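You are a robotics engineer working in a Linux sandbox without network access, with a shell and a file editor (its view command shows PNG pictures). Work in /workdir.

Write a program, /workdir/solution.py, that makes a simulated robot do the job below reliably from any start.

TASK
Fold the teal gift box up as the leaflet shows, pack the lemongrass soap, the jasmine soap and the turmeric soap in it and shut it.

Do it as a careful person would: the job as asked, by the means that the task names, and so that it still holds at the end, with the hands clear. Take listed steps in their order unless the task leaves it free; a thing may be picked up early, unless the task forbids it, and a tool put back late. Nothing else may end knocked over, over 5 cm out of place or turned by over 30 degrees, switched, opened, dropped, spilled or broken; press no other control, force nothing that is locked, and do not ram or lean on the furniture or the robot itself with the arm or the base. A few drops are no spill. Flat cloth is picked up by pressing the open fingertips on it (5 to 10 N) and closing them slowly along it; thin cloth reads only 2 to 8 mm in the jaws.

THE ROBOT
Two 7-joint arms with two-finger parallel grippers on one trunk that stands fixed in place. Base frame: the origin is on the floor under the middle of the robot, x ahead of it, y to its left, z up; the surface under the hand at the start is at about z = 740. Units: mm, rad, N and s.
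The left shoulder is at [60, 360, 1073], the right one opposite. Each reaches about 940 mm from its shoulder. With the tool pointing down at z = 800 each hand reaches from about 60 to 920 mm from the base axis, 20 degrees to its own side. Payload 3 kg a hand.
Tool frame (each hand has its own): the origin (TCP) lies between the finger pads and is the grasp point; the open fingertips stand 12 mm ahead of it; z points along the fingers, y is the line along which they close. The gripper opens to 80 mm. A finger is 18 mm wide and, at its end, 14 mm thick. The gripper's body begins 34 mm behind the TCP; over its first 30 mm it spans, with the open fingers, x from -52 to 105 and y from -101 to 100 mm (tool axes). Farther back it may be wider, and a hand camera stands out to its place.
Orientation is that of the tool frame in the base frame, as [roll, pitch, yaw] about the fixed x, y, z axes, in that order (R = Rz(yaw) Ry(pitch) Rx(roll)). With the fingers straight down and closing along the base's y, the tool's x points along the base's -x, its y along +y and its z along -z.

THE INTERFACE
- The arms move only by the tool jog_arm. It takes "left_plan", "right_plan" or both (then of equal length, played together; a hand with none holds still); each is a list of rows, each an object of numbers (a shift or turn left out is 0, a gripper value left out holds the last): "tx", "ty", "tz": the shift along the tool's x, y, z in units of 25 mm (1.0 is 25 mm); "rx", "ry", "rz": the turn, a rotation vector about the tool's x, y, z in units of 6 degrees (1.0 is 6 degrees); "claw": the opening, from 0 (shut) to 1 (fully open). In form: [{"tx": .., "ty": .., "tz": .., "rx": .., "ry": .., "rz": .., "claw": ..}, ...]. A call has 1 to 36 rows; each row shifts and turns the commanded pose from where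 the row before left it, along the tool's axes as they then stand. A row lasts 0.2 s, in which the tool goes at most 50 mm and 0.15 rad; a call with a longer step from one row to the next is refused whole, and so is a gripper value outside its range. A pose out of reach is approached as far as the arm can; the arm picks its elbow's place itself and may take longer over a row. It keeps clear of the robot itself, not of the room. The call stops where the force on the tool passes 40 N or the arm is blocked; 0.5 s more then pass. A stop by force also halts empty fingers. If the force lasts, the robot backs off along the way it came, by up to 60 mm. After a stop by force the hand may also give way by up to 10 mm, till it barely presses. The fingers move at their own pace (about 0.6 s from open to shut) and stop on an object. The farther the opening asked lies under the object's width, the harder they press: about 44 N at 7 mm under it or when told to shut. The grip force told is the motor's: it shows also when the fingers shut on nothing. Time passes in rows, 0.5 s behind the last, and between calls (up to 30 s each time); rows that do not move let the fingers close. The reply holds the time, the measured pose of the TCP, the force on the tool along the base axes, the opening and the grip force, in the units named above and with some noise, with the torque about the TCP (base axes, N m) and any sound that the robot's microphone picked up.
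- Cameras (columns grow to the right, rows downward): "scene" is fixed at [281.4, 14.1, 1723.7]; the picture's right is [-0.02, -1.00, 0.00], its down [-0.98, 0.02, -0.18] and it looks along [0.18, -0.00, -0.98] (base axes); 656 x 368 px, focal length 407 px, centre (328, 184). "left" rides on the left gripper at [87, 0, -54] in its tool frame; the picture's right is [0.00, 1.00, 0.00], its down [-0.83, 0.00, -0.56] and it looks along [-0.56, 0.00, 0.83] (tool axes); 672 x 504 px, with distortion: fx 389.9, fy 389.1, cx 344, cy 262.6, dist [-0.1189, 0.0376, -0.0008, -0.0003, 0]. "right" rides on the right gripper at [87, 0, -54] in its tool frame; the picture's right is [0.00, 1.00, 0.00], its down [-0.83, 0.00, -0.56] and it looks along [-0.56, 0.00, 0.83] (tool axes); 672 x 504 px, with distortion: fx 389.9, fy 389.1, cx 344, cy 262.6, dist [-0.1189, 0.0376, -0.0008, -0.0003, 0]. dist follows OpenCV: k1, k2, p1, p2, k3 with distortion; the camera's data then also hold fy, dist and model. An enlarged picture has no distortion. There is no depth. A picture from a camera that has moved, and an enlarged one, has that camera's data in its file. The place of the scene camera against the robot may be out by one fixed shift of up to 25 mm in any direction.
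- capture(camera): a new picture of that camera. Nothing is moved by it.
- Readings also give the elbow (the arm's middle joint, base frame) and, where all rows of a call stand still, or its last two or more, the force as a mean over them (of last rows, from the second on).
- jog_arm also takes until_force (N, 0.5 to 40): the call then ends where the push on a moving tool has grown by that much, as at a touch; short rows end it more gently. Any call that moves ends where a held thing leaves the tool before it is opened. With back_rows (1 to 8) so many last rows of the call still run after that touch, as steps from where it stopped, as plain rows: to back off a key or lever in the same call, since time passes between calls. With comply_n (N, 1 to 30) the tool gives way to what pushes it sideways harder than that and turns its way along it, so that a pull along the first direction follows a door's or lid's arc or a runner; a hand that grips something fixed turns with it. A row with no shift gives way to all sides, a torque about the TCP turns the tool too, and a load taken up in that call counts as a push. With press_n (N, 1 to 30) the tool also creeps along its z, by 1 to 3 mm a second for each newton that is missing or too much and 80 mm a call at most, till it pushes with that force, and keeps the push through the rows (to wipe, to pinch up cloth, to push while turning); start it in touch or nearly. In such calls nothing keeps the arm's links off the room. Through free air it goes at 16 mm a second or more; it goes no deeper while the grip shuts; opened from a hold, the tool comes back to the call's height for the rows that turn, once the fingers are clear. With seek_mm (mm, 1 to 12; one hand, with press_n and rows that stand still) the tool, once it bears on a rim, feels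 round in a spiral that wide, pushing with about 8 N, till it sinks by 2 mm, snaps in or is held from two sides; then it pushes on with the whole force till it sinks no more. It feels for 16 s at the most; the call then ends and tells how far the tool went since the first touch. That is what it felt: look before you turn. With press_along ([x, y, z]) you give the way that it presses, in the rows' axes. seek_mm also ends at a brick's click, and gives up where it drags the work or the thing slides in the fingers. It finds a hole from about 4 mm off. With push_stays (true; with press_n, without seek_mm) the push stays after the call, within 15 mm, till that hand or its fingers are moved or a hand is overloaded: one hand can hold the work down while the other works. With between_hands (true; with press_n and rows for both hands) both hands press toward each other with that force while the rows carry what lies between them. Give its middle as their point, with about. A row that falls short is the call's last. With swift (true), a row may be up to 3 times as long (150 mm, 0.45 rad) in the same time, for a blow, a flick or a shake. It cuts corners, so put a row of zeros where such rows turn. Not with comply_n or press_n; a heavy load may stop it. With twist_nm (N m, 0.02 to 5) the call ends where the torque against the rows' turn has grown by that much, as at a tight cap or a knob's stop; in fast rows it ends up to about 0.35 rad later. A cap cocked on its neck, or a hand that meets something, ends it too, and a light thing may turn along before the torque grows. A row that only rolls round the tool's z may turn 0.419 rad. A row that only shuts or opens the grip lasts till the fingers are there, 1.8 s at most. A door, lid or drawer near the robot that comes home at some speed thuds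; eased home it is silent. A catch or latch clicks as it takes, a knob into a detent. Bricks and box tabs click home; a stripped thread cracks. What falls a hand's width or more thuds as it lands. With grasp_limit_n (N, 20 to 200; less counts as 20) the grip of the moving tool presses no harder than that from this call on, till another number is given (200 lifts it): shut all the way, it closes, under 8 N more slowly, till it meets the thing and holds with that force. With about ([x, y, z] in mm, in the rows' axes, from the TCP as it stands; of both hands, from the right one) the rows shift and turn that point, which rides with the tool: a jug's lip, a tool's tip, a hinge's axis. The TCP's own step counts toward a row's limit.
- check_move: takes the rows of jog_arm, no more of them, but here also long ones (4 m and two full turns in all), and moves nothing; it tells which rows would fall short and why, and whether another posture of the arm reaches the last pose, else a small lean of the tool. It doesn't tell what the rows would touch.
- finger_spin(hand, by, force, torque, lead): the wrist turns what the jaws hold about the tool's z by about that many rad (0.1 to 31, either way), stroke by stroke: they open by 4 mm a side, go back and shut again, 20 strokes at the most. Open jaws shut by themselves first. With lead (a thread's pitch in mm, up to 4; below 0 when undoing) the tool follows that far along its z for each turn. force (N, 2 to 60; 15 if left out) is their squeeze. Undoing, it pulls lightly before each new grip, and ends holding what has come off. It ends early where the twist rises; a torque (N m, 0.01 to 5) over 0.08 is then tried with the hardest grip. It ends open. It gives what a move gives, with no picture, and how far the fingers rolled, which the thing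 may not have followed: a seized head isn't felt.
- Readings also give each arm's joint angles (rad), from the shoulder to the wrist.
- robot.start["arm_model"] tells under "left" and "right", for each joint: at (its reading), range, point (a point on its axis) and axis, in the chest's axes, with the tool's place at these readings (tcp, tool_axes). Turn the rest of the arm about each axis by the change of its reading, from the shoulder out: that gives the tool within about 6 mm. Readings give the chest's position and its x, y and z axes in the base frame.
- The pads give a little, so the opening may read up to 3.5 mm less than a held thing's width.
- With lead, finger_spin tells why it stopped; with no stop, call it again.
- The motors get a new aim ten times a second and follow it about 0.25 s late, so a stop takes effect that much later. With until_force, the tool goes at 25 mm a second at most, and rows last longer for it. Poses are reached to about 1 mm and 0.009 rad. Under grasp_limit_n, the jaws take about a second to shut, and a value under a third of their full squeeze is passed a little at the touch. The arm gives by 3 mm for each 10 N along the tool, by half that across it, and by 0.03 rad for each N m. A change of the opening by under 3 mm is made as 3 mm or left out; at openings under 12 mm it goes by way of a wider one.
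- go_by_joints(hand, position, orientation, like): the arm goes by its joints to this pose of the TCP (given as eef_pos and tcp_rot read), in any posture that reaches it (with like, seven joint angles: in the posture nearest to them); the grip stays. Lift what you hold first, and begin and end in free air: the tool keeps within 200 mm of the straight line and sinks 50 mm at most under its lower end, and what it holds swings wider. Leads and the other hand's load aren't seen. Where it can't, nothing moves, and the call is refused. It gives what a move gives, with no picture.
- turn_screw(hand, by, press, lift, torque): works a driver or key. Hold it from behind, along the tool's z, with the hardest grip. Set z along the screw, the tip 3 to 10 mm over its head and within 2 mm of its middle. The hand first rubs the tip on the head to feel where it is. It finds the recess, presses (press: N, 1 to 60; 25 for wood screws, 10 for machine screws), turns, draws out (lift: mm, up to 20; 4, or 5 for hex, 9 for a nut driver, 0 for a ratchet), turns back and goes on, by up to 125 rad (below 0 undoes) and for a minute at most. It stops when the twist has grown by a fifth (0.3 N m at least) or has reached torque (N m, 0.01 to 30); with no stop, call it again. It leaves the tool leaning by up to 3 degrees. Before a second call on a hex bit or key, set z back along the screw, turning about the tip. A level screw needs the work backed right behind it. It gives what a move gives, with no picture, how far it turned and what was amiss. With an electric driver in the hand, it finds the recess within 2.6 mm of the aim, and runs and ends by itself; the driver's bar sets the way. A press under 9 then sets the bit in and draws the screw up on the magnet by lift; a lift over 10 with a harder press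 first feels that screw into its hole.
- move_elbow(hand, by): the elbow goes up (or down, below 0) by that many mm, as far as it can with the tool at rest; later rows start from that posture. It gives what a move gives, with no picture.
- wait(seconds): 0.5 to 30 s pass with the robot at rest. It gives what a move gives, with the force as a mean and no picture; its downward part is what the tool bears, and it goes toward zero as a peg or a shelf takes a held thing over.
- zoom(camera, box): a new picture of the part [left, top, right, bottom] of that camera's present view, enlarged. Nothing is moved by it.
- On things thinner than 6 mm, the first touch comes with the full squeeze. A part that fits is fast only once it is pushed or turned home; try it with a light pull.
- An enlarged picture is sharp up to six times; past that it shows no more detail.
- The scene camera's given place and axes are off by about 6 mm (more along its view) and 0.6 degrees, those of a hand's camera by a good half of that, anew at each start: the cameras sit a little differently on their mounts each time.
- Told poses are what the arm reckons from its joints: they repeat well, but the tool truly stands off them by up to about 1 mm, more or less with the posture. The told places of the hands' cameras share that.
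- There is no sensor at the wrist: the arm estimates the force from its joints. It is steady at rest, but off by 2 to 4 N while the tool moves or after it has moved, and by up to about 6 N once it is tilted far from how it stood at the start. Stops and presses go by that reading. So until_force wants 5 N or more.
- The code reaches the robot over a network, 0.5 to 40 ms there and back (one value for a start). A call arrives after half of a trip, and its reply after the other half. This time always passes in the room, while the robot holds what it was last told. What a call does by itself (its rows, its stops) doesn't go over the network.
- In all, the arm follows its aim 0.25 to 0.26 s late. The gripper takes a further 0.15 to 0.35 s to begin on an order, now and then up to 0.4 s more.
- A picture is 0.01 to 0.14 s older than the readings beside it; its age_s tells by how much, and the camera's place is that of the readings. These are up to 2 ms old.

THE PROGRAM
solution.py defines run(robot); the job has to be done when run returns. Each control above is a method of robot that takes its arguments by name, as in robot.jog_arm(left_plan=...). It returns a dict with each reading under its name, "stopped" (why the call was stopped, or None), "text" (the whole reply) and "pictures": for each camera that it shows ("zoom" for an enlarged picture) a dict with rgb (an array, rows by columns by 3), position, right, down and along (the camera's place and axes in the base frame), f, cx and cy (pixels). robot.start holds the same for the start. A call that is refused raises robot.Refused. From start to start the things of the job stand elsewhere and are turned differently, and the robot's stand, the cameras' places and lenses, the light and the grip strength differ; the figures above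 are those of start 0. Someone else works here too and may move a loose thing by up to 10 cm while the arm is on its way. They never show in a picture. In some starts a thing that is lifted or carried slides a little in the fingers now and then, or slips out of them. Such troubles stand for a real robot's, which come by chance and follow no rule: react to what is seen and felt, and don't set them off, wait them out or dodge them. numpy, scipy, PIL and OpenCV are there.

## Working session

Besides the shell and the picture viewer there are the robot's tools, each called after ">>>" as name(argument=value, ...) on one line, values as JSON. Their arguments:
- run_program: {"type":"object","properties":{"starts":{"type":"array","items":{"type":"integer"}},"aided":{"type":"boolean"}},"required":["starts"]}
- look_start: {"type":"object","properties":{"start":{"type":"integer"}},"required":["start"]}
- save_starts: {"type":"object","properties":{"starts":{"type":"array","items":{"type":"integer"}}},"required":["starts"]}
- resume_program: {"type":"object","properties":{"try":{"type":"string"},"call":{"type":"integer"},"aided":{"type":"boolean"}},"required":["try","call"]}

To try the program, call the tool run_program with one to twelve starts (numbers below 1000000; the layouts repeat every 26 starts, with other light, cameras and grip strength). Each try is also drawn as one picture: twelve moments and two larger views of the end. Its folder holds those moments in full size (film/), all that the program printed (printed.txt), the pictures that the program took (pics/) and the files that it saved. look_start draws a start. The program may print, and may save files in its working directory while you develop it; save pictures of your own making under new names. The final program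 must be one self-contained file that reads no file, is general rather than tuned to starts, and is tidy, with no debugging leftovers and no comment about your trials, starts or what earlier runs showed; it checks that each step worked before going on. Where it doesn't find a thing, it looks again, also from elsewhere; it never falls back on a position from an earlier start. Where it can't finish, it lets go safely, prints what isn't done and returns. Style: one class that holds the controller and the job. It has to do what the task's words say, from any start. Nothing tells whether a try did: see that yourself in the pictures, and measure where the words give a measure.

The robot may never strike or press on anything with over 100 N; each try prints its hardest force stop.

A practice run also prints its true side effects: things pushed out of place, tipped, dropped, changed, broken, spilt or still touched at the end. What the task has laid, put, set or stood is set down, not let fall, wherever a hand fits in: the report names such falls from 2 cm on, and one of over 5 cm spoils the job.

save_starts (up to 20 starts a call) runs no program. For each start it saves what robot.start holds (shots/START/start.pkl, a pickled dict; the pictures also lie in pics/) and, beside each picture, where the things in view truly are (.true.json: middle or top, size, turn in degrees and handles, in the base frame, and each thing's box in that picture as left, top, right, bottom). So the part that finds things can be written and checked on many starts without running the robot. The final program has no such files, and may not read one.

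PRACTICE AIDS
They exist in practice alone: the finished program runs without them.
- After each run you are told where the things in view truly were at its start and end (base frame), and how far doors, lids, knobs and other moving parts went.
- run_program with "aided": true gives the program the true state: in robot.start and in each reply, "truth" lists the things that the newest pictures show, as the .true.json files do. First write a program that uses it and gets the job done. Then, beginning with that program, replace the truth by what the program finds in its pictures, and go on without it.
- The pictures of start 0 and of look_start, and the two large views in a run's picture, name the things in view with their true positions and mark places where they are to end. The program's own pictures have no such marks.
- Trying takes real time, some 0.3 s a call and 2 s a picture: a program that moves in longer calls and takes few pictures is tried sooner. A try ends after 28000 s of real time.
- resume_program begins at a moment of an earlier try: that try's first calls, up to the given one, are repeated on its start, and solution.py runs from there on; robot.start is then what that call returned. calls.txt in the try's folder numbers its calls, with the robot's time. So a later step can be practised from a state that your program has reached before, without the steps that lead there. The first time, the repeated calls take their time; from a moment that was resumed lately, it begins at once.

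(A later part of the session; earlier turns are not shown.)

```bash
cd /workdir; sed -n 830,1245p src/job.py
```

```text
            elif abs(here[1]) > 40:
                goal[2] = here[2]
        way = goal - here
        goal = here + way / max(1, np.hypot(*way[:2]) / stride, abs(way[2]) / swing)
        return np.array([*placed(goal, (-MIDDLE, 0)), goal[2]])

    def in_the_way(self, point, margin=0):
        """Whether a soap here would be under the working hands, near the leaflet or a shoulder, or on the box's way."""
        if abs(point[1]) < 220 + margin or point[0] > self.room(point[1], 110) - 140 - margin or self.cramped(point, margin):
            return True
        outline = cv2.convexHull(np.float32(np.vstack(self.box_shapes(BASE))[:, :2]))
        place = self.next_place(self.place, 15, 5)
        while place is not None:
            if cv2.pointPolygonTest(outline, within(place, point).tolist(), True) > -55 - margin:
                return True
            place = self.next_place(place, 15, 5)
        return False

    def slide_box(self, goal):
        """Slide the box to a place under the fingertips of both hands, which go a little farther as they creep."""
        u, apart = (0, 62) if self.creased else (MIDDLE, 85)

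        def at(hand, share, z):
            start, end = placed(self.place, (u, 0)), placed(goal, (u, 0))
            frame = (*(start + share * (end - start)), (share - 0.55) * (goal[2] - self.place[2]))
            return self.to(0, SIDE[hand] * apart, z, SIDE[hand] * 90, (5, SIDE[hand] * 8), pace=6, claw=12, frame=frame)

        self.stand_by()
        for hand in SIDE:
            self.set_elbow(hand, SIDE[hand] * max(SIDE[hand] * at(hand, share, 0)["pose"][1] for share in (0, 1)))
        self.move({hand: [{**at(hand, 0, 170), "pace": 35, "claw": 80}] for hand in SIDE})
        self.confirm()
        self.move({hand: [{**at(hand, 0, 50), "pace": 25}] for hand in SIDE})
        for hand in SIDE:
            self.land(hand, at(hand, 0, BOARD + 2.5), 16)
        self.move({hand: [*(at(hand, share, self.aim[hand][2]) for share in np.linspace(0.1, 1.15, 8)), STILL] for hand in SIDE})
        self.move({hand: self.ascent(hand, 90) for hand in SIDE})

    def drag_box(self, goal):
        """Draw the box to a place by its front wall."""
        hand = "left" if self.place[1] > 20 else "right"

        def at(z, pace=35, frame=None):
            return self.to(-57.5, 0, z, SIDE[hand] * 90, pace=pace, frame=frame)

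        self.approach(hand, {**at(90), "claw": 26}, height=170)
        self.confirm()
        self.go(hand, at(55), at(28, 6), {"claw": 17}, {"claw": 0}, STILL, at(28, 10, goal), STILL, {"claw": 26}, grasp_limit_n=20)
        self.go(hand, at(90, 15, goal), grasp_limit_n=200)

    def arrange(self):
        """Clear the soaps out of the way and bring the box to its station."""
        for _ in range(16):
            for name in self.loose():
                if self.in_the_way(self.soaps[name][:2]) and not self.in_tray(self.soaps[name][:2]):
                    self.park(name)
            goal = self.next_place(self.place, 130, 60)
            if goal is None:
                return
            (self.drag_box if self.locked() else self.slide_box)(goal)
            self.place = goal
            views = self.overview(outs=(200,))
            if not self.measure(views):
                self.survey()
        raise RuntimeError("the box does not follow the hand")

    def settle(self, states=(), upset=False):
        """See to it that the box is at its station with room round it, and tell in which of these states it is."""
        for _ in range(6):
            try:
                if upset:
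                    self.survey(states)
                    self.arrange()
                self.stand_by()
                views = [self.look(hand) for hand in SIDE]
                if self.measure(views, states) and not self.cluttered(views) and not self.strayed():
                    return views
            except self.troubles as trouble:
                print("While arranging things:", trouble)
                self.let_go()
            upset = True
        raise RuntimeError("the box cannot be brought to where it is worked on")

    def strayed(self):
        return not self.is_shut() and (np.abs(self.place - (self.station(), 0, 0)) > (16, 35, 8)).any()

    # ------------------------------------------------------------------ folding

    def hold(self, hand, u, v, opening, force=22):
        """Pin the box down with the fingertips of one hand."""
        def step(z):
            return self.to(u, v, z, SIDE[hand] * 90, (0, SIDE[hand] * 8), claw=opening)

        self.approach(hand, step(75))
        self.confirm()
        self.land(hand, step(BOARD + 1.1), force)

    def lift_edge(self, hand, step, width, angles, sag=0.0):
        """Press a finger's back against the edge of a flat panel and turn the panel up by friction.

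        step(out, z) puts the finger's back so far out from the crease.  Gives the table's height and
        how much farther out than expected the edge was felt.
        """
        outward = unit((step(1, 0)["pose"] - step(0, 0)["pose"])[:2])

        def leaning(out, z, pace=6):
            """The hand leans a little, for two fingertips that rub on the table together chatter."""
            return {"pose": step(out, z + 0.7)["pose"] - (0, 0, 0, 0, *(3 * outward)), "pace": pace, "claw": 0}

        self.approach(hand, leaning(width + 6, 10), height=75)
        table = self.land(hand, leaning(width + 6, 0), 0) - 0.7
        if not angles:
            return table, 0
        self.go(hand, leaning(width - 3.5, table - 0.8, 2), STILL)
        give = (self.aim[hand] - self.pose(hand))[:3]
        shift = -3.5 - give[:2] @ outward
        path = []
        for angle in angles:
            (cos, sin), radius, preload = ray(angle), width - sag * angle, 1 - angle / 120
            path.append(leaning(shift + radius * cos + 1.5 * sin + min(give[:2] @ outward, -2.5) * preload,
                                table + radius * sin + 1.5 * (1 - cos) + give[2] * preload - angle / 15))
        self.go(hand, *path, STILL)
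        return table, shift

    def fold_up(self, hand, name, hinge, azimuth, grab, seconds):
        """Turn a panel up at a point of its crease, get a finger behind it and bend it over, grab mm from the crease."""
        outward = -self.faces[name][0][0, :2]
        width = ((self.corners[name][:, :2] - hinge) @ outward).max()
        final, shift = self.bend[name.split()[-1]], 0

        def step(out, z, pace=6):
            return self.to(*(hinge + outward * (out + shift + FINGER)), z, azimuth, pace=pace)

        def behind(angle):
            cos, sin = ray(angle)
            if angle <= 90:
                return step(width * cos + 1.5 * sin - 2.5 * cos ** 2,
                            max(table + 1.5, 1.5 * (1 - cos) + width * (sin - 1) + grab))
            return step(grab * cos + 1.5 * sin, 1.5 * (1 - cos) + grab * sin)

        table, shift = self.lift_edge(hand, step, width, range(4, 41, 4) if self.angle[name] < 10 else ())
        self.go(hand, step(width + 5, max(table + 2, self.pose(hand)[2] - 4)), step(width + 5, table + 1.5), STILL)
        self.go(hand, *map(behind, np.arange(15, final, 6)), behind(final), STILL, STILL)
        self.pause(seconds)
        self.go(hand, *map(behind, np.arange(final, 90, -12)), step(max(16, width * ray(final / 2)[0]), grab + 2, 8), step(24, 60, 15))

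    def fold_side(self, hand):
        sign = SIDE[hand]
        self.hold(OTHER[hand], 28, -sign * 50, 80)
        self.fold_up(hand, f"{hand} side", np.array([-22, sign * 96.5]), sign * 180, 27, 8)
        self.angle.update({f"{hand} front ear": -12, f"{hand} back ear": -12})

    def fold_ear(self, hand, end):
        """Pinch an ear and swing it round its crease into the box."""
        sign, way, final = SIDE[hand], 1 if end == "back" else -1, self.bend["ear"]

        def at(angle, z=21, pace=8, claw=None):
            u, v = (58.2, 96.5) + 40 * ray(-angle)
            return self.to(way * u, sign * v, z, sign * (90 + way * (90 - angle)), pace=pace, claw=claw)

        first = max(0, self.angle[f"{hand} {end} ear"])
        self.hold(OTHER[hand], 0, -sign * 64, 50, 18)
        self.approach(hand, at(first, claw=36), height=80)
        self.go(hand, {"claw": 0}, STILL, *map(at, np.arange(first + 7.5, final, 7.5)), at(final), STILL, STILL)
        self.pause(6)
        self.go(hand, *map(at, np.arange(final - 7.5, 87, -7.5)), at(87), {"claw": 30}, at(87, 60, 12))

    def fold_front(self):
        """Raise the front wall, roll it over the ears and push its tabs home."""
        hand, opening = "right", 30

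        def at(u, z, pace=6, claw=None):
            return self.to(u, -58, z, -90, pace=pace, claw=claw)

        def step(out, z, pace=6, gap=0):
            return at(-61.5 - out - FINGER - gap / 2, z, pace, gap)

        def behind(angle, radius, lower, gap):
            cos, sin = ray(angle)
            return step(radius * cos + 1.5 * sin, table + max(0.3, 1.5 * (1 - cos) + radius * sin - lower), gap=gap)

        def rolled(wall, curl):
            out, z = 39 * ray(wall) + 7 * ray(wall + 0.58 * curl) + 23.5 * ray(wall + curl) + 1.5 * ray(wall + curl - 90)
            return step(out, z + 1.5, gap=opening)

        self.hold("left", 100, 28, 80, 26)
        flat = int(self.angle["front wall"] < 10)
        table, _ = self.lift_edge(hand, step, 85.5, [*range(2, 20, 2), *range(20, 57, 3)] * flat, sag=1 / 15)
        self.go(hand, *[behind(angle, min(92, 79 + 0.7 * (56 - angle)), 6, 0) for angle in range(52, 9, -6)] * flat,
                step(92.5, table + 7, gap=opening), STILL, STILL)
        self.go(hand, *(behind(angle, 82.5 - angle / 15, 11, opening) for angle in range(16, 69, 4)), STILL)
        self.go(hand, *(rolled(*curl) for curl in ((62, 25), (70, 28), (77, 33), (83, 42), (86, 55), (86, 66), (86, 76))), STILL)
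        self.go(hand, rolled(86, 90), at(-54.5, 40, 3), at(-51.5, 28, 3), at(-49.5, 15, 3), at(-49, 6, 2), STILL, until_force=25)
        self.push_tabs_home()

    def push_tabs_home(self):
        """Squeeze the inner wall upright with both hands, for its tabs drag on the floor, then press on its top."""
        def at(hand, u, z, pace, claw=None):
            return self.to(u, SIDE[hand] * 58, z, SIDE[hand] * 90, (0, 5 * (hand == "left")), pace=pace, claw=claw)

        self.rise("left", 70)
        self.go("left", at("left", 90, 70, 20, claw=40), at("left", -49.5, 70, 25), STILL, at("left", -49.5, 9, 6))
        self.clicks = 0
        for gap in (24, 18, 13, 0, 0):
            self.move({hand: [at(hand, -63 + max(gap, 10) / 2, 8.5, 2, gap), *[STILL] * 4] for hand in SIDE}, may_stop=True)
        if max(self.reading[hand + "_grip_width"] for hand in SIDE) < 5:
            raise RuntimeError("the front wall has slipped off the finger")
        self.go("left", {"claw": 22}, STILL, at("left", -58, 54, 8), at("left", -52, 54, 8, claw=0), STILL, at("left", -52, 46, 2))
        for left, right in ((38, 6), (35, 3), (32, 0), (31, -4)):
            steps = {"left": [at("left", -52, left, 1), STILL, STILL], "right": [at("right", -58, right, 1), STILL, STILL]}
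            if self.move(steps, may_stop=True) or self.clicks >= 2:
                break
        self.go("right", at("right", -58, 7, 3), {"claw": 22 if self.clicks else 70}, STILL, at("right", -58, 90, 8))
        if self.clicks:
            self.go("left", at("left", -52, 31.5, 1), STILL, STILL, may_stop=True)
        self.rise("left", 90, pace=8)
        self.angle.update({f"{side} front ear": 90 for side in SIDE})
        self.angle.update(FRONT_STATES[-1 if self.clicks else -2])

    def fold_wing(self, hand):
        sign = SIDE[hand]
        self.hold(OTHER[hand], 128, -sign * 56, 60)
        self.fold_up(hand, f"{hand} wing", np.array([168, sign * 92]), sign * 180, 21, 8)

    def fold_flap(self):
        """Crease the flap only lightly: its spring against the front wall is what keeps the lid shut."""
        self.hold("left", 125, 50, 80, 26)
        self.fold_up("right", "flap", np.array([213.5, -26]), -90, 21, 2)

    def fold_back(self):
        """Take the lid by its right wing and stand it up together with the back wall."""
        def at(angle, out=13, pace=8):
            u, z = (61.5, BOARD / 2) + 88.5 * ray(angle) + out * ray(angle + 90)
            return self.to(u, -91.5, z, 0, (25 - angle, 0), pace=pace)

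        first, final = self.angle["back wall"], self.bend["wall"]
        self.hold("left", -72, 55, 80)
        self.approach("right", {**at(first, 70), "claw": 30}, height=150)
        self.go("right", at(first, 50), at(first), {"claw": 0}, STILL)
        self.go("right", *map(at, np.arange(first + 5, final, 5)), at(final), STILL)
        self.pause(20)
        self.go("right", *map(at, range(85, 54, -5)), {"claw": 24}, STILL, at(55, 45))

    def crease(self, name, fold, *args):
        """Fold a panel, further each time, till it keeps its angle."""
        kind = name.split()[-1]
        wanted, slack, _, most = CREASES[kind]
        for _ in range(5):
            folded = self.attempt(fold, *args)
            if folded:
                self.angle[name] = wanted
            self.settle([{name: angle} for angle in range(0, 126, 3)], upset=not folded)
            if self.angle[name] >= wanted - slack:
                return
            if folded and self.angle[name] > wanted / 2:
                self.bend[kind] = min(most, self.bend[kind] + (wanted - self.angle[name]) / KEPT)
        raise RuntimeError(f"the {name} does not stay folded")

    def lock_front(self):
        for _ in range(4):
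            self.settle(FRONT_STATES, upset=not self.attempt(self.fold_front))
            if self.locked():
                return
        raise RuntimeError("the front wall's tabs do not catch")

    def locked(self):
        return self.angle["front wall"] > 80 and self.angle["wall top"] + self.angle["inner wall"] > 160

    # ------------------------------------------------------------------ packing and shutting

    def place_soap(self, name):
        hand = self.grasp(name, (SOAP_LENGTH,), 13)
        sign, v = SIDE[hand], SOAPS[name][1]

        def at(v, z, u=SOAP_U):
            return self.to(u, v, z, sign * 90, pace=25)

        here = {"pose": self.aim[hand]}
        if self.in_tray(here["pose"][:2]):
            self.carry(hand, self.shifted(here, (0, 0, 46), pace=8))
        else:
            self.carry(hand, self.shifted(here, (0, 0, 32), pace=10), at(sign * 200, 45, 35), at(sign * 170, 61, 20))
            self.confirm()
        self.carry(hand, at(v, 61))
        self.put(hand, at(v, BOARD + 13), 73)

    def lies_packed(self, views, name):
        spot = SOAP_U, SOAPS[name][1]
        if not self.find_soap(views, name, placed(self.place, spot)):
            return False
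        u, v = within(self.place, self.soaps[name][:2]) - spot
        return abs(u) < 28 and abs(v) < 7 and abs(wrap(self.soaps[name][2] - self.place[2], 180)) < 10

    def pack(self, name):
        """Lay a soap at its place in the box, and see to it that those before it are still at theirs."""
        due = [*self.packed, name]
        for _ in range(7):
            self.attempt(self.place_soap, self.loose()[0])
            views = self.settle()
            self.packed = [soap for soap in due if self.lies_packed(views, soap)]
            if self.packed == due:
                return
            self.settle(upset=True)
        raise RuntimeError(f"the {self.loose()[0]} soap does not get into the box")

    def close_lid(self):
        """Swing the lid over with the right hand while the left one stops the box and then tucks the flap in."""
        def tilted(point, roll, out, pace=8):
            u, z = point + out * ray(-roll)
            return self.to(u, -22, z, -90, (roll, 0), pace=pace, claw=80)

        def push(angle):
            wall, roll = np.interp(angle, (48, 80, 100), (48, 77, 90)), np.interp(angle, (70, 130), (10, 35))
            point = on_lid(wall, angle - wall, np.interp(angle, (60, 100, 140), (97, 90, 85)))
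            if angle <= 75:
                point = on_lid(wall, angle - wall, 113) + (1.5 * ray(angle)[0], 0) - 16 * ray(90 - roll)
            return tilted(point, roll, 40 + FINGER)

        def rock(lid, pace=3):
            """One fingertip backs the back wall; the other bears on the lid."""
            heel = np.array([63.0, 25.0])
            return tilted(heel, np.degrees(np.arccos((heel - on_lid(90, lid, 0)) @ ray(lid) / 80)) - lid, -40, pace)

        def front(u, v, z, pace=35, claw=None, lean=30):
            return self.to(u, v, z, 180, (-lean, 0), pace=pace, claw=claw)

        def tuck(lid, flap, radius=22, back=0, pace=3):
            u, z = on_lid(90, lid, 113, 0) + radius * ray(90 + lid + flap) + 1.5 * ray(lid + flap)
            return front(u - 7.6 - back, 22, max(z, 51.5) - 4.4, pace)

        def together(**steps):
            """Move both hands, each by as much farther as its arm has given way."""
            self.move({hand: [self.shifted(step, (self.aim[hand] - self.pose(hand))[:3] * (1, 0, 1)), STILL]
                       for hand, step in steps.items()})

        u, z = on_lid(self.angle["back wall"], self.angle["lid"], 113) - (61.5, 0)
        first = min(np.degrees(np.arctan2(z, u)) - 9, 94)
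        self.set_elbow("left")
        self.approach("right", self.shifted(push(first), (0, 0, 110)), height=190)
        self.approach("left", front(-90, 0, 90, claw=70, lean=12))
        self.confirm()
        self.go("left", front(-85, 0, 20, 10), front(-71, 0, 12, 3))
        self.go("right", {**push(first), "pace": 15}, *map(push, np.arange(100, first, -6)[::-1]))
        self.go("right", *map(push, range(105, 146, 5)))
        self.go("left", front(-100, 0, 20, claw=0), front(-100, 22, 70))
        self.go("right", rock(62, 4), rock(66), STILL)
        self.go("left", tuck(66, 35, back=30, pace=35), tuck(66, 35, pace=10))
        for lid, flap, radius in ((66, 55, 22), (66, 70, 22), (66, 85, 22), (66, 100, 22), (66, 112, 22), (66, 114, 22),
                                  (69, 112, 23), (72, 109, 23), (74, 107, 21), (76, 105, 17), (78, 103, 14)):
            together(left=tuck(lid, flap, radius), right=rock(lid))
        self.go("left", front(-100, 22, 70, 10))
        for lid in (84, 87, 90, 92):
            self.go("right", rock(lid, 1), STILL)
        self.pause(6)
        self.go("right", rock(80, 2), STILL, self.shifted(rock(80), (15, 0, 40), pace=6), self.to(50, -100, 180, -90))
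        self.go("left", front(-85, 22, 110, lean=12), self.to(30, 125, 175, 90, claw=80))
        self.angle.update({"back wall": 88, "lid": 92, "flap": 88})

    def shut(self):
        for _ in range(4):
            closed = self.attempt(self.close_lid)
            self.pause(5)
            self.settle(LID_STATES, upset=not closed)
            if self.is_shut():
                return
        raise RuntimeError("the lid does not stay shut")

    def is_shut(self):
        return self.angle["back wall"] > 80 and self.angle["back wall"] + self.angle["lid"] > 174

    # ------------------------------------------------------------------ the job

    def attempt(self, action, *args):
        """Try an action; if it runs into trouble, let go and tell so."""
        try:
            action(*args)
        except self.troubles as trouble:
            print("Trying again:", trouble)
            self.let_go()
            return False
        return True

    def prepare(self):
        self.calibrate()
        self.settle(upset=True)

    def steps(self):
        """What is to be done: for each step its name, its method and the method's arguments."""
        def creases(fold, pattern, *cases):
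            return [("fold the " + pattern.format(*case), self.crease, pattern.format(*case), fold, *case) for case in cases]

        hands = [(hand,) for hand in SIDE]
        return [("make room for the work", self.prepare),
                *creases(self.fold_side, "{} side", *hands),
                *creases(self.fold_ear, "{} {} ear", *((hand, end) for hand in SIDE for end in ("back", "front"))),
                ("lock the front wall", self.lock_front),
                *creases(self.fold_wing, "{} wing", *hands),
                *creases(self.fold_flap, "flap", ()),
                *creases(self.fold_back, "back wall", ()),
                *((f"pack the {name} soap", self.pack, name) for name in SOAPS),
                ("shut the lid", self.shut)]

    def run(self):
        steps = self.steps()
        for index, (_, method, *args) in enumerate(steps):
            try:
                method(*args)
            except self.troubles as trouble:
                print(f"Giving up: {trouble}. Not done:", "; ".join(step[0] for step in steps[index:]))
                self.attempt(self.let_go)
                return
        print("The box is folded, packed and shut.")


def run(robot):
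    GiftBoxJob(robot).run()
```

```bash
cd /workdir; ls runs/069_start31/ | head -30; cat src/t_log.py; grep -n "===\|STOP\|False\|CLUTT\|REFUSED\|passed its limit\|Trying\|While\|Giving" runs/069_start31/log.txt | cut -c1-260 | tail -50
```

```text
calls.txt
film
film.png
log.txt
pics
printed.txt
solution.py
state0.pkl
state1.pkl
state10.pkl
state11.pkl
state12.pkl
state2.pkl
state3.pkl
state4.pkl
state5.pkl
state6.pkl
state7.pkl
state8.pkl
state9.pkl
views
# ---- development logging (not part of the final program)
import pickle, sys, time, os
_SH={'right side':'RS','left side':'LS','right front ear':'RFE','left front ear':'LFE','right back ear':'RBE','left back ear':'LBE','front wall':'FW','wall top':'WT','inner wall':'IW','back wall':'BW','lid':'LID','right wing':'RW','left wing':'LW','flap':'FL'}
_PIV={'RS':(0,-96.5),'LS':(0,96.5),'FW':(-61.5,0),'BW':(61.5,0)}
_FLAT={'WT':((-100.5,0),'FW'),'IW':((-107.5,0),'FW WT'),'LID':((100.5,0),'BW'),'FL':((213.5,0),'BW LID'),'RW':((157.3,-91.85),'BW LID'),'LW':((157.3,91.85),'BW LID'),
      'RFE':((-58.3,-116.8),'RS'),'LFE':((-58.3,116.8),'LS'),'RBE':((58.2,-116.8),'RS'),'LBE':((58.2,116.8),'LS')}
def _f(x,n=1): return '['+' '.join(f'{a:.{n}f}' for a in x)+']'
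class _Log:
    def __init__(s,robot,n0=0):
        s.r=robot; s.start=robot.start; s.Refused=robot.Refused; s.n=n0; s.ang={}; s.soap={}; s.tp=None; s.box=None; s.job=None; s.f=open('log.txt','w'); s.note(robot.start); s.last={}; s.clock=0
    def w(s,t): s.f.write(t+'\n'); s.f.flush()
    def note(s,r):
        A=[];B=[]; T=r.get('truth') or []
        for t in T:
            n=t['name']
            if n=='teal gift box': s.box=t; A.append((0,0)); B.append(t['centre'][:2])
            elif 'now' in t: s.ang[_SH[n[14:].replace('lid wing','wing').replace('lid flap','flap')]]=t['now']
            elif 'soap' in n: s.soap[n.split()[0]]=t
        for t in T:
            if 'now' in t:
                k=_SH[t['name'][14:].replace('lid wing','wing').replace('lid flap','flap')]
                if k in _PIV: A.append(_PIV[k]); B.append(t['pivot'][:2])
                elif all(abs(s.ang.get(x,90))<2 for x in _FLAT[k][1].split()): A.append(_FLAT[k][0]); B.append(t['pivot'][:2])
        if len(A)>=3:
            A=np.array(A,float);B=np.array(B,float); a=A-A.mean(0); b=B-B.mean(0)
            y=np.degrees(np.arctan2((a[:,0]*b[:,1]-a[:,1]*b[:,0]).sum(),(a*b).sum())); s.tp=np.r_[B.mean(0)-placed((0,0,y),A.mean(0)),y]
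        elif s.box: s.tp=np.r_[s.box['centre'][:2],s.box['yaw']+90]
    def where(s):
        f=sys._getframe(2); o=[]
        while f and len(o)<2:
            if f.f_code.co_name not in('move','go','<listcomp>','pause','look','call','wrapped','attempt'): o.append(f'{f.f_code.co_name}:{f.f_lineno}')
            f=f.f_back
        return '<'.join(o)
    def err(s):
        j=s.job
        return '' if s.tp is None else 'err'+_f([*within(s.tp,j.place[:2]),wrap(j.place[2]-s.tp[2])])
    def __getattr__(s,name):
        def call(**kw):
            try: r=getattr(s.r,name)(**kw)
            except s.Refused as e: s.w(f'REFUSED {name} {s.where()} {e}'); s.n+=0; raise
            s.n+=1; s.note(r); j=s.job; s.clock=r.get('clock',s.clock)
            if name!='capture':
                keep=j.reading; j.reading=r; o=f"{s.n} {r['clock']:.0f}s {s.where()} "
                for h in SIDE:
                    if h+'_plan' in kw or name!='jog_arm':
                        p=j.pose(h); o+=f"{h[0].upper()}{_f([*within(j.place,p[:2]),p[2]])}a{p[3]:.0f} F{_f(r[h+'_wrist_force'],0)} w{r[h+'_grip_width']:.0f}/{r[h+'_grasp_force']:.0f} s{j.arm_shape(h,r[h+'_joint angles'])[2]:.0f}y{abs(r[h+'_elbow'][1]):.0f} "
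                j.reading=keep
                ch={k:v for k,v in s.ang.items() if abs(v-s.last.get(k,0))>1.4}; s.last.update(ch)
                o+=s.err()+(f" t{s.box['tilt']}" if s.box and s.box['tilt'] else '')+' '+' '.join(f'{k}{v:.0f}' for k,v in ch.items())
                ex=[l for l in r['text'].split('\n') if l and not l.startswith(('left','right','clock','chest','stops so'))]
                s.w(o+(' !! '+str(ex)[:260] if ex else '')+(' STOP '+r['stopped'][:110] if r['stopped'] else ''))
            return r
        return call
def _patch(name,after):
    orig=getattr(GiftBoxJob,name)
    def wrapped(self,*a,**k):
        r=orig(self,*a,**k); after(self,self.robot,r,*a,**k); return r
    setattr(GiftBoxJob,name,wrapped)
def _look(j,L,v,hand):
    v['n']=L.n; os.makedirs('views',exist_ok=True)
    pickle.dump(({k:x for k,x in v.items() if k not in('kind','teal','rgb')},j.pose(hand),j.reading[hand+'_grip_width'],L.tp,dict(L.ang),dict(L.soap),j.place,dict(j.angle),list(j.creased),j.mount,j.split),open(f'views/{L.n}.pkl','wb'))
_patch('look',_look)
_patch('fit_box',lambda j,L,r,views,**k:L.w(f"   fit {[v['n'] for v in views]} {r} {[(int(a),int(b)) for a,b in j.agreement]} {_f(j.place)} {L.err()} sp{_f(j.split)} "+' '.join(f"{_SH[n]}{j.angle[n]:.0f}/{L.ang.get(_SH[n],0):.0f}" for n in j.creased if abs(j.angle[n]-L.ang.get(_SH[n],-99))>2.5 or n==j.creased[-1])))
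_patch('read_creases',lambda j,L,r,views,S:L.w("   read "+' '.join(f"{_SH[n]} {j.angle[n]:.0f}/{L.ang.get(_SH[n])}" for n in S[0])))
_patch('find_table',lambda j,L,r,views:L.w(f"   table edge {j.front_edge} room {j.room(0,110)} {j.room(0,240)} {j.room(0,620)}"))
def _soap(j,L,r,views,n,near=None):
    t=L.soap.get(n); p=j.soaps[n] if r else None
    L.w(f"   soap {n} {[v['n'] for v in views]} {r} "+(f"{_f(p)}" if r else '')+(f" err{_f([*(p[:2]-t['centre'][:2]),wrap(p[2]-t['yaw']+90,180)])} z{t['centre'][2]-740:.0f}" if r and t else ''))
_patch('find_soap',_soap)
_patch('cluttered',lambda j,L,r,views:r and L.w('   CLUTTERED'))
_patch('let_go',lambda j,L,r:L.w('   LET GO'))
RESUME=None; LAST=99
def run(robot):
    first=0
    if RESUME:
        st=pickle.load(open(f'/workdir/runs/{RESUME[0]}/state{RESUME[1]}.pkl','rb')); robot.start.setdefault('arm_model',st['job']['arm_model']); first=RESUME[1]
    L=_Log(robot,st['n'] if RESUME else 0); j=GiftBoxJob(L); L.job=j
    if RESUME: j.__dict__.update({k:v for k,v in st['job'].items() if k not in('bend','locked')}); L.ang={**st['ang'],**L.ang}
    steps=j.steps()[:LAST+1]; out=[]
    def wrap_step(i,label,method):
        def go(*a):
            pickle.dump({'n':L.n,'ang':L.ang,'job':{k:v for k,v in j.__dict__.items() if k not in('robot','troubles','reading','steps','hinge','corners','faces','edge_points')}},open(f'state{i}.pkl','wb'))
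            L.w(f'=== {i} {label} (call {L.n})'); method(*a)
        return go
    j.steps=lambda:[(s[0],wrap_step(i,s[0],s[1]),*s[2:]) for i,s in enumerate(steps)][first:]
    j.run(); L.w('=== end'); print(L.n,'calls',' '.join(f'{k}{v:.0f}' for k,v in L.ang.items()))
1:=== 0 make room for the work (call 0)
87:97 184s slide_box:865<arrange:889 L[37.3 -82.9 5.3]a99 F[3 4 2] w12/1 s44y467 R[58.1 85.5 5.8]a-81 F[0 0 -1] w12/1 s41y442 err[14.2 21.5 -31.5]  !! ['stopped in row 16 (left hand): the force on the tool passed its limit at 40 N (the readings are from after 
97:   fit [104, 105, 107, 108] False [(80, 750), (96, 585)] [464.5 17.7 -165.8] err[21.1 16.3 -32.2] sp[0.6 0.6] 
121:   fit [129, 130] False [(72, 496), (63, 286)] [412.5 51.2 -73.4] err[9.4 -19.2 12.2] sp[0.7 0.6] 
155:   fit [164, 165] False [(71, 475), (70, 342)] [378.2 24.6 -25.3] err[-0.8 -18.8 11.0] sp[0.6 -0.1] 
206:=== 1 fold the left side (call 219)
225:=== 2 fold the right side (call 237)
244:=== 3 fold the left back ear (call 255)
259:=== 4 fold the left front ear (call 269)
277:=== 5 fold the right back ear (call 286)
292:=== 6 fold the right front ear (call 300)
301:310 681s fold_ear:995<crease:1078 R[-60.2 -55.1 22.2]a-86 F[0 -1 -1] w30/0 s48y438 err[-0.8 -0.8 0.1] RFE86 !! ['stopped in row 9 (left hand): the force on the tool passed its limit at 40 N (the readings are from after the stop); the commanded pose is now 
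327:=== 7 lock the front wall (call 331)
340:345 767s fold_front:1022<lock_front:1090 R[-52.1 -58.1 38.5]a-89 F[-0 -1 2] w30/0 s31y383 err[-2.0 -0.2 -0.1] LS90 RFE89 WT96 IW8 FW85 RS90 !! ["stopped in row 13 (right hand): the force on the tool changed by as much as was asked; the commanded pose now l
399:403 903s push_tabs_home:1034<fold_front:1023 L[-50.9 58.3 9.0]a90 F[3 2 -1] w25/2 s37y407 R[-51.1 -58.3 8.9]a-90 F[2 -2 -2] w24/0 s32y375 err[-0.8 -0.1 -0.5] WT89 IW68 FW88 !! ['stopped in row 5 (right hand): the held thing left the tool; the commanded pos
400:404 904s push_tabs_home:1034<fold_front:1023 L[-54.4 58.2 7.8]a90 F[3 4 0] w17/0 s37y405 R[-54.0 -58.2 9.0]a-90 F[-2 -2 0] w12/9 s32y375 err[-4.3 0.7 -0.2] WT71 IW105 FW89 !! ['stopped in row 6 (left hand): the held thing left the tool; the commanded pose 
445:=== 8 fold the left wing (call 446)
464:=== 9 fold the right wing (call 464)
483:=== 10 fold the flap (call 482)
502:=== 11 fold the back wall (call 500)
518:=== 12 pack the lemongrass soap (call 515)
543:   soap lemongrass [538, 539] False 
576:574 1295s carry:771<place_soap:1113 L[7.6 87.2 60.4]a90 F[3 2 1] w17/0 s-0y266 err[-0.1 -0.9 0.2]  !! ['stopped in row 4 (left hand): the held thing left the tool; the commanded pose is now the measured one'] STOP stopped in row 4 (left hand): the held thi
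589:   CLUTTERED
596:   soap lemongrass [591, 592, 594, 595] False 
614:611 1369s lower:776<put:782 L[35.7 277.8 6.3]a-0 F[3 2 2] w46/30 s-0y302 err[-22.1 -159.3 0.1]  !! ["stopped in row 12 (left hand): the force on the tool changed by as much as was asked; the commanded pose now lies on the row's line, as far along as the to
626:   fit [623, 624] False [(2, 154), (15, 328)] [354.6 1.2 -0.2] err[-21.9 -159.3 0.2] sp[-0.1 0.3] LBE81/86 WT73/88 BW48/47
652:   fit [649, 650] False [(0, 60), (16, 204)] [377.9 159.6 0.1] err[-1.5 -161.0 -0.7] sp[-0.2 0.1] LS93/90 WT72/88 BW48/50
660:   fit [656, 657, 659, 660] False [(1, 123), (37, 362)] [377.9 159.6 0.1] err[-1.7 -160.9 -0.7] sp[-0.2 0.1] LS93/90 WT72/88 BW48/50
681:677 1507s approach:224<grasp:749 L[483.2 -64.8 128.9]a123 F[3 3 -3] w80/0 s-22y301 err[2.0 -60.4 0.7]  !! ['stopped in row 17 (left hand): the force on the tool passed its limit at 89 N (the readings are from after the stop); the commanded pose is now the 
706:=== end
```

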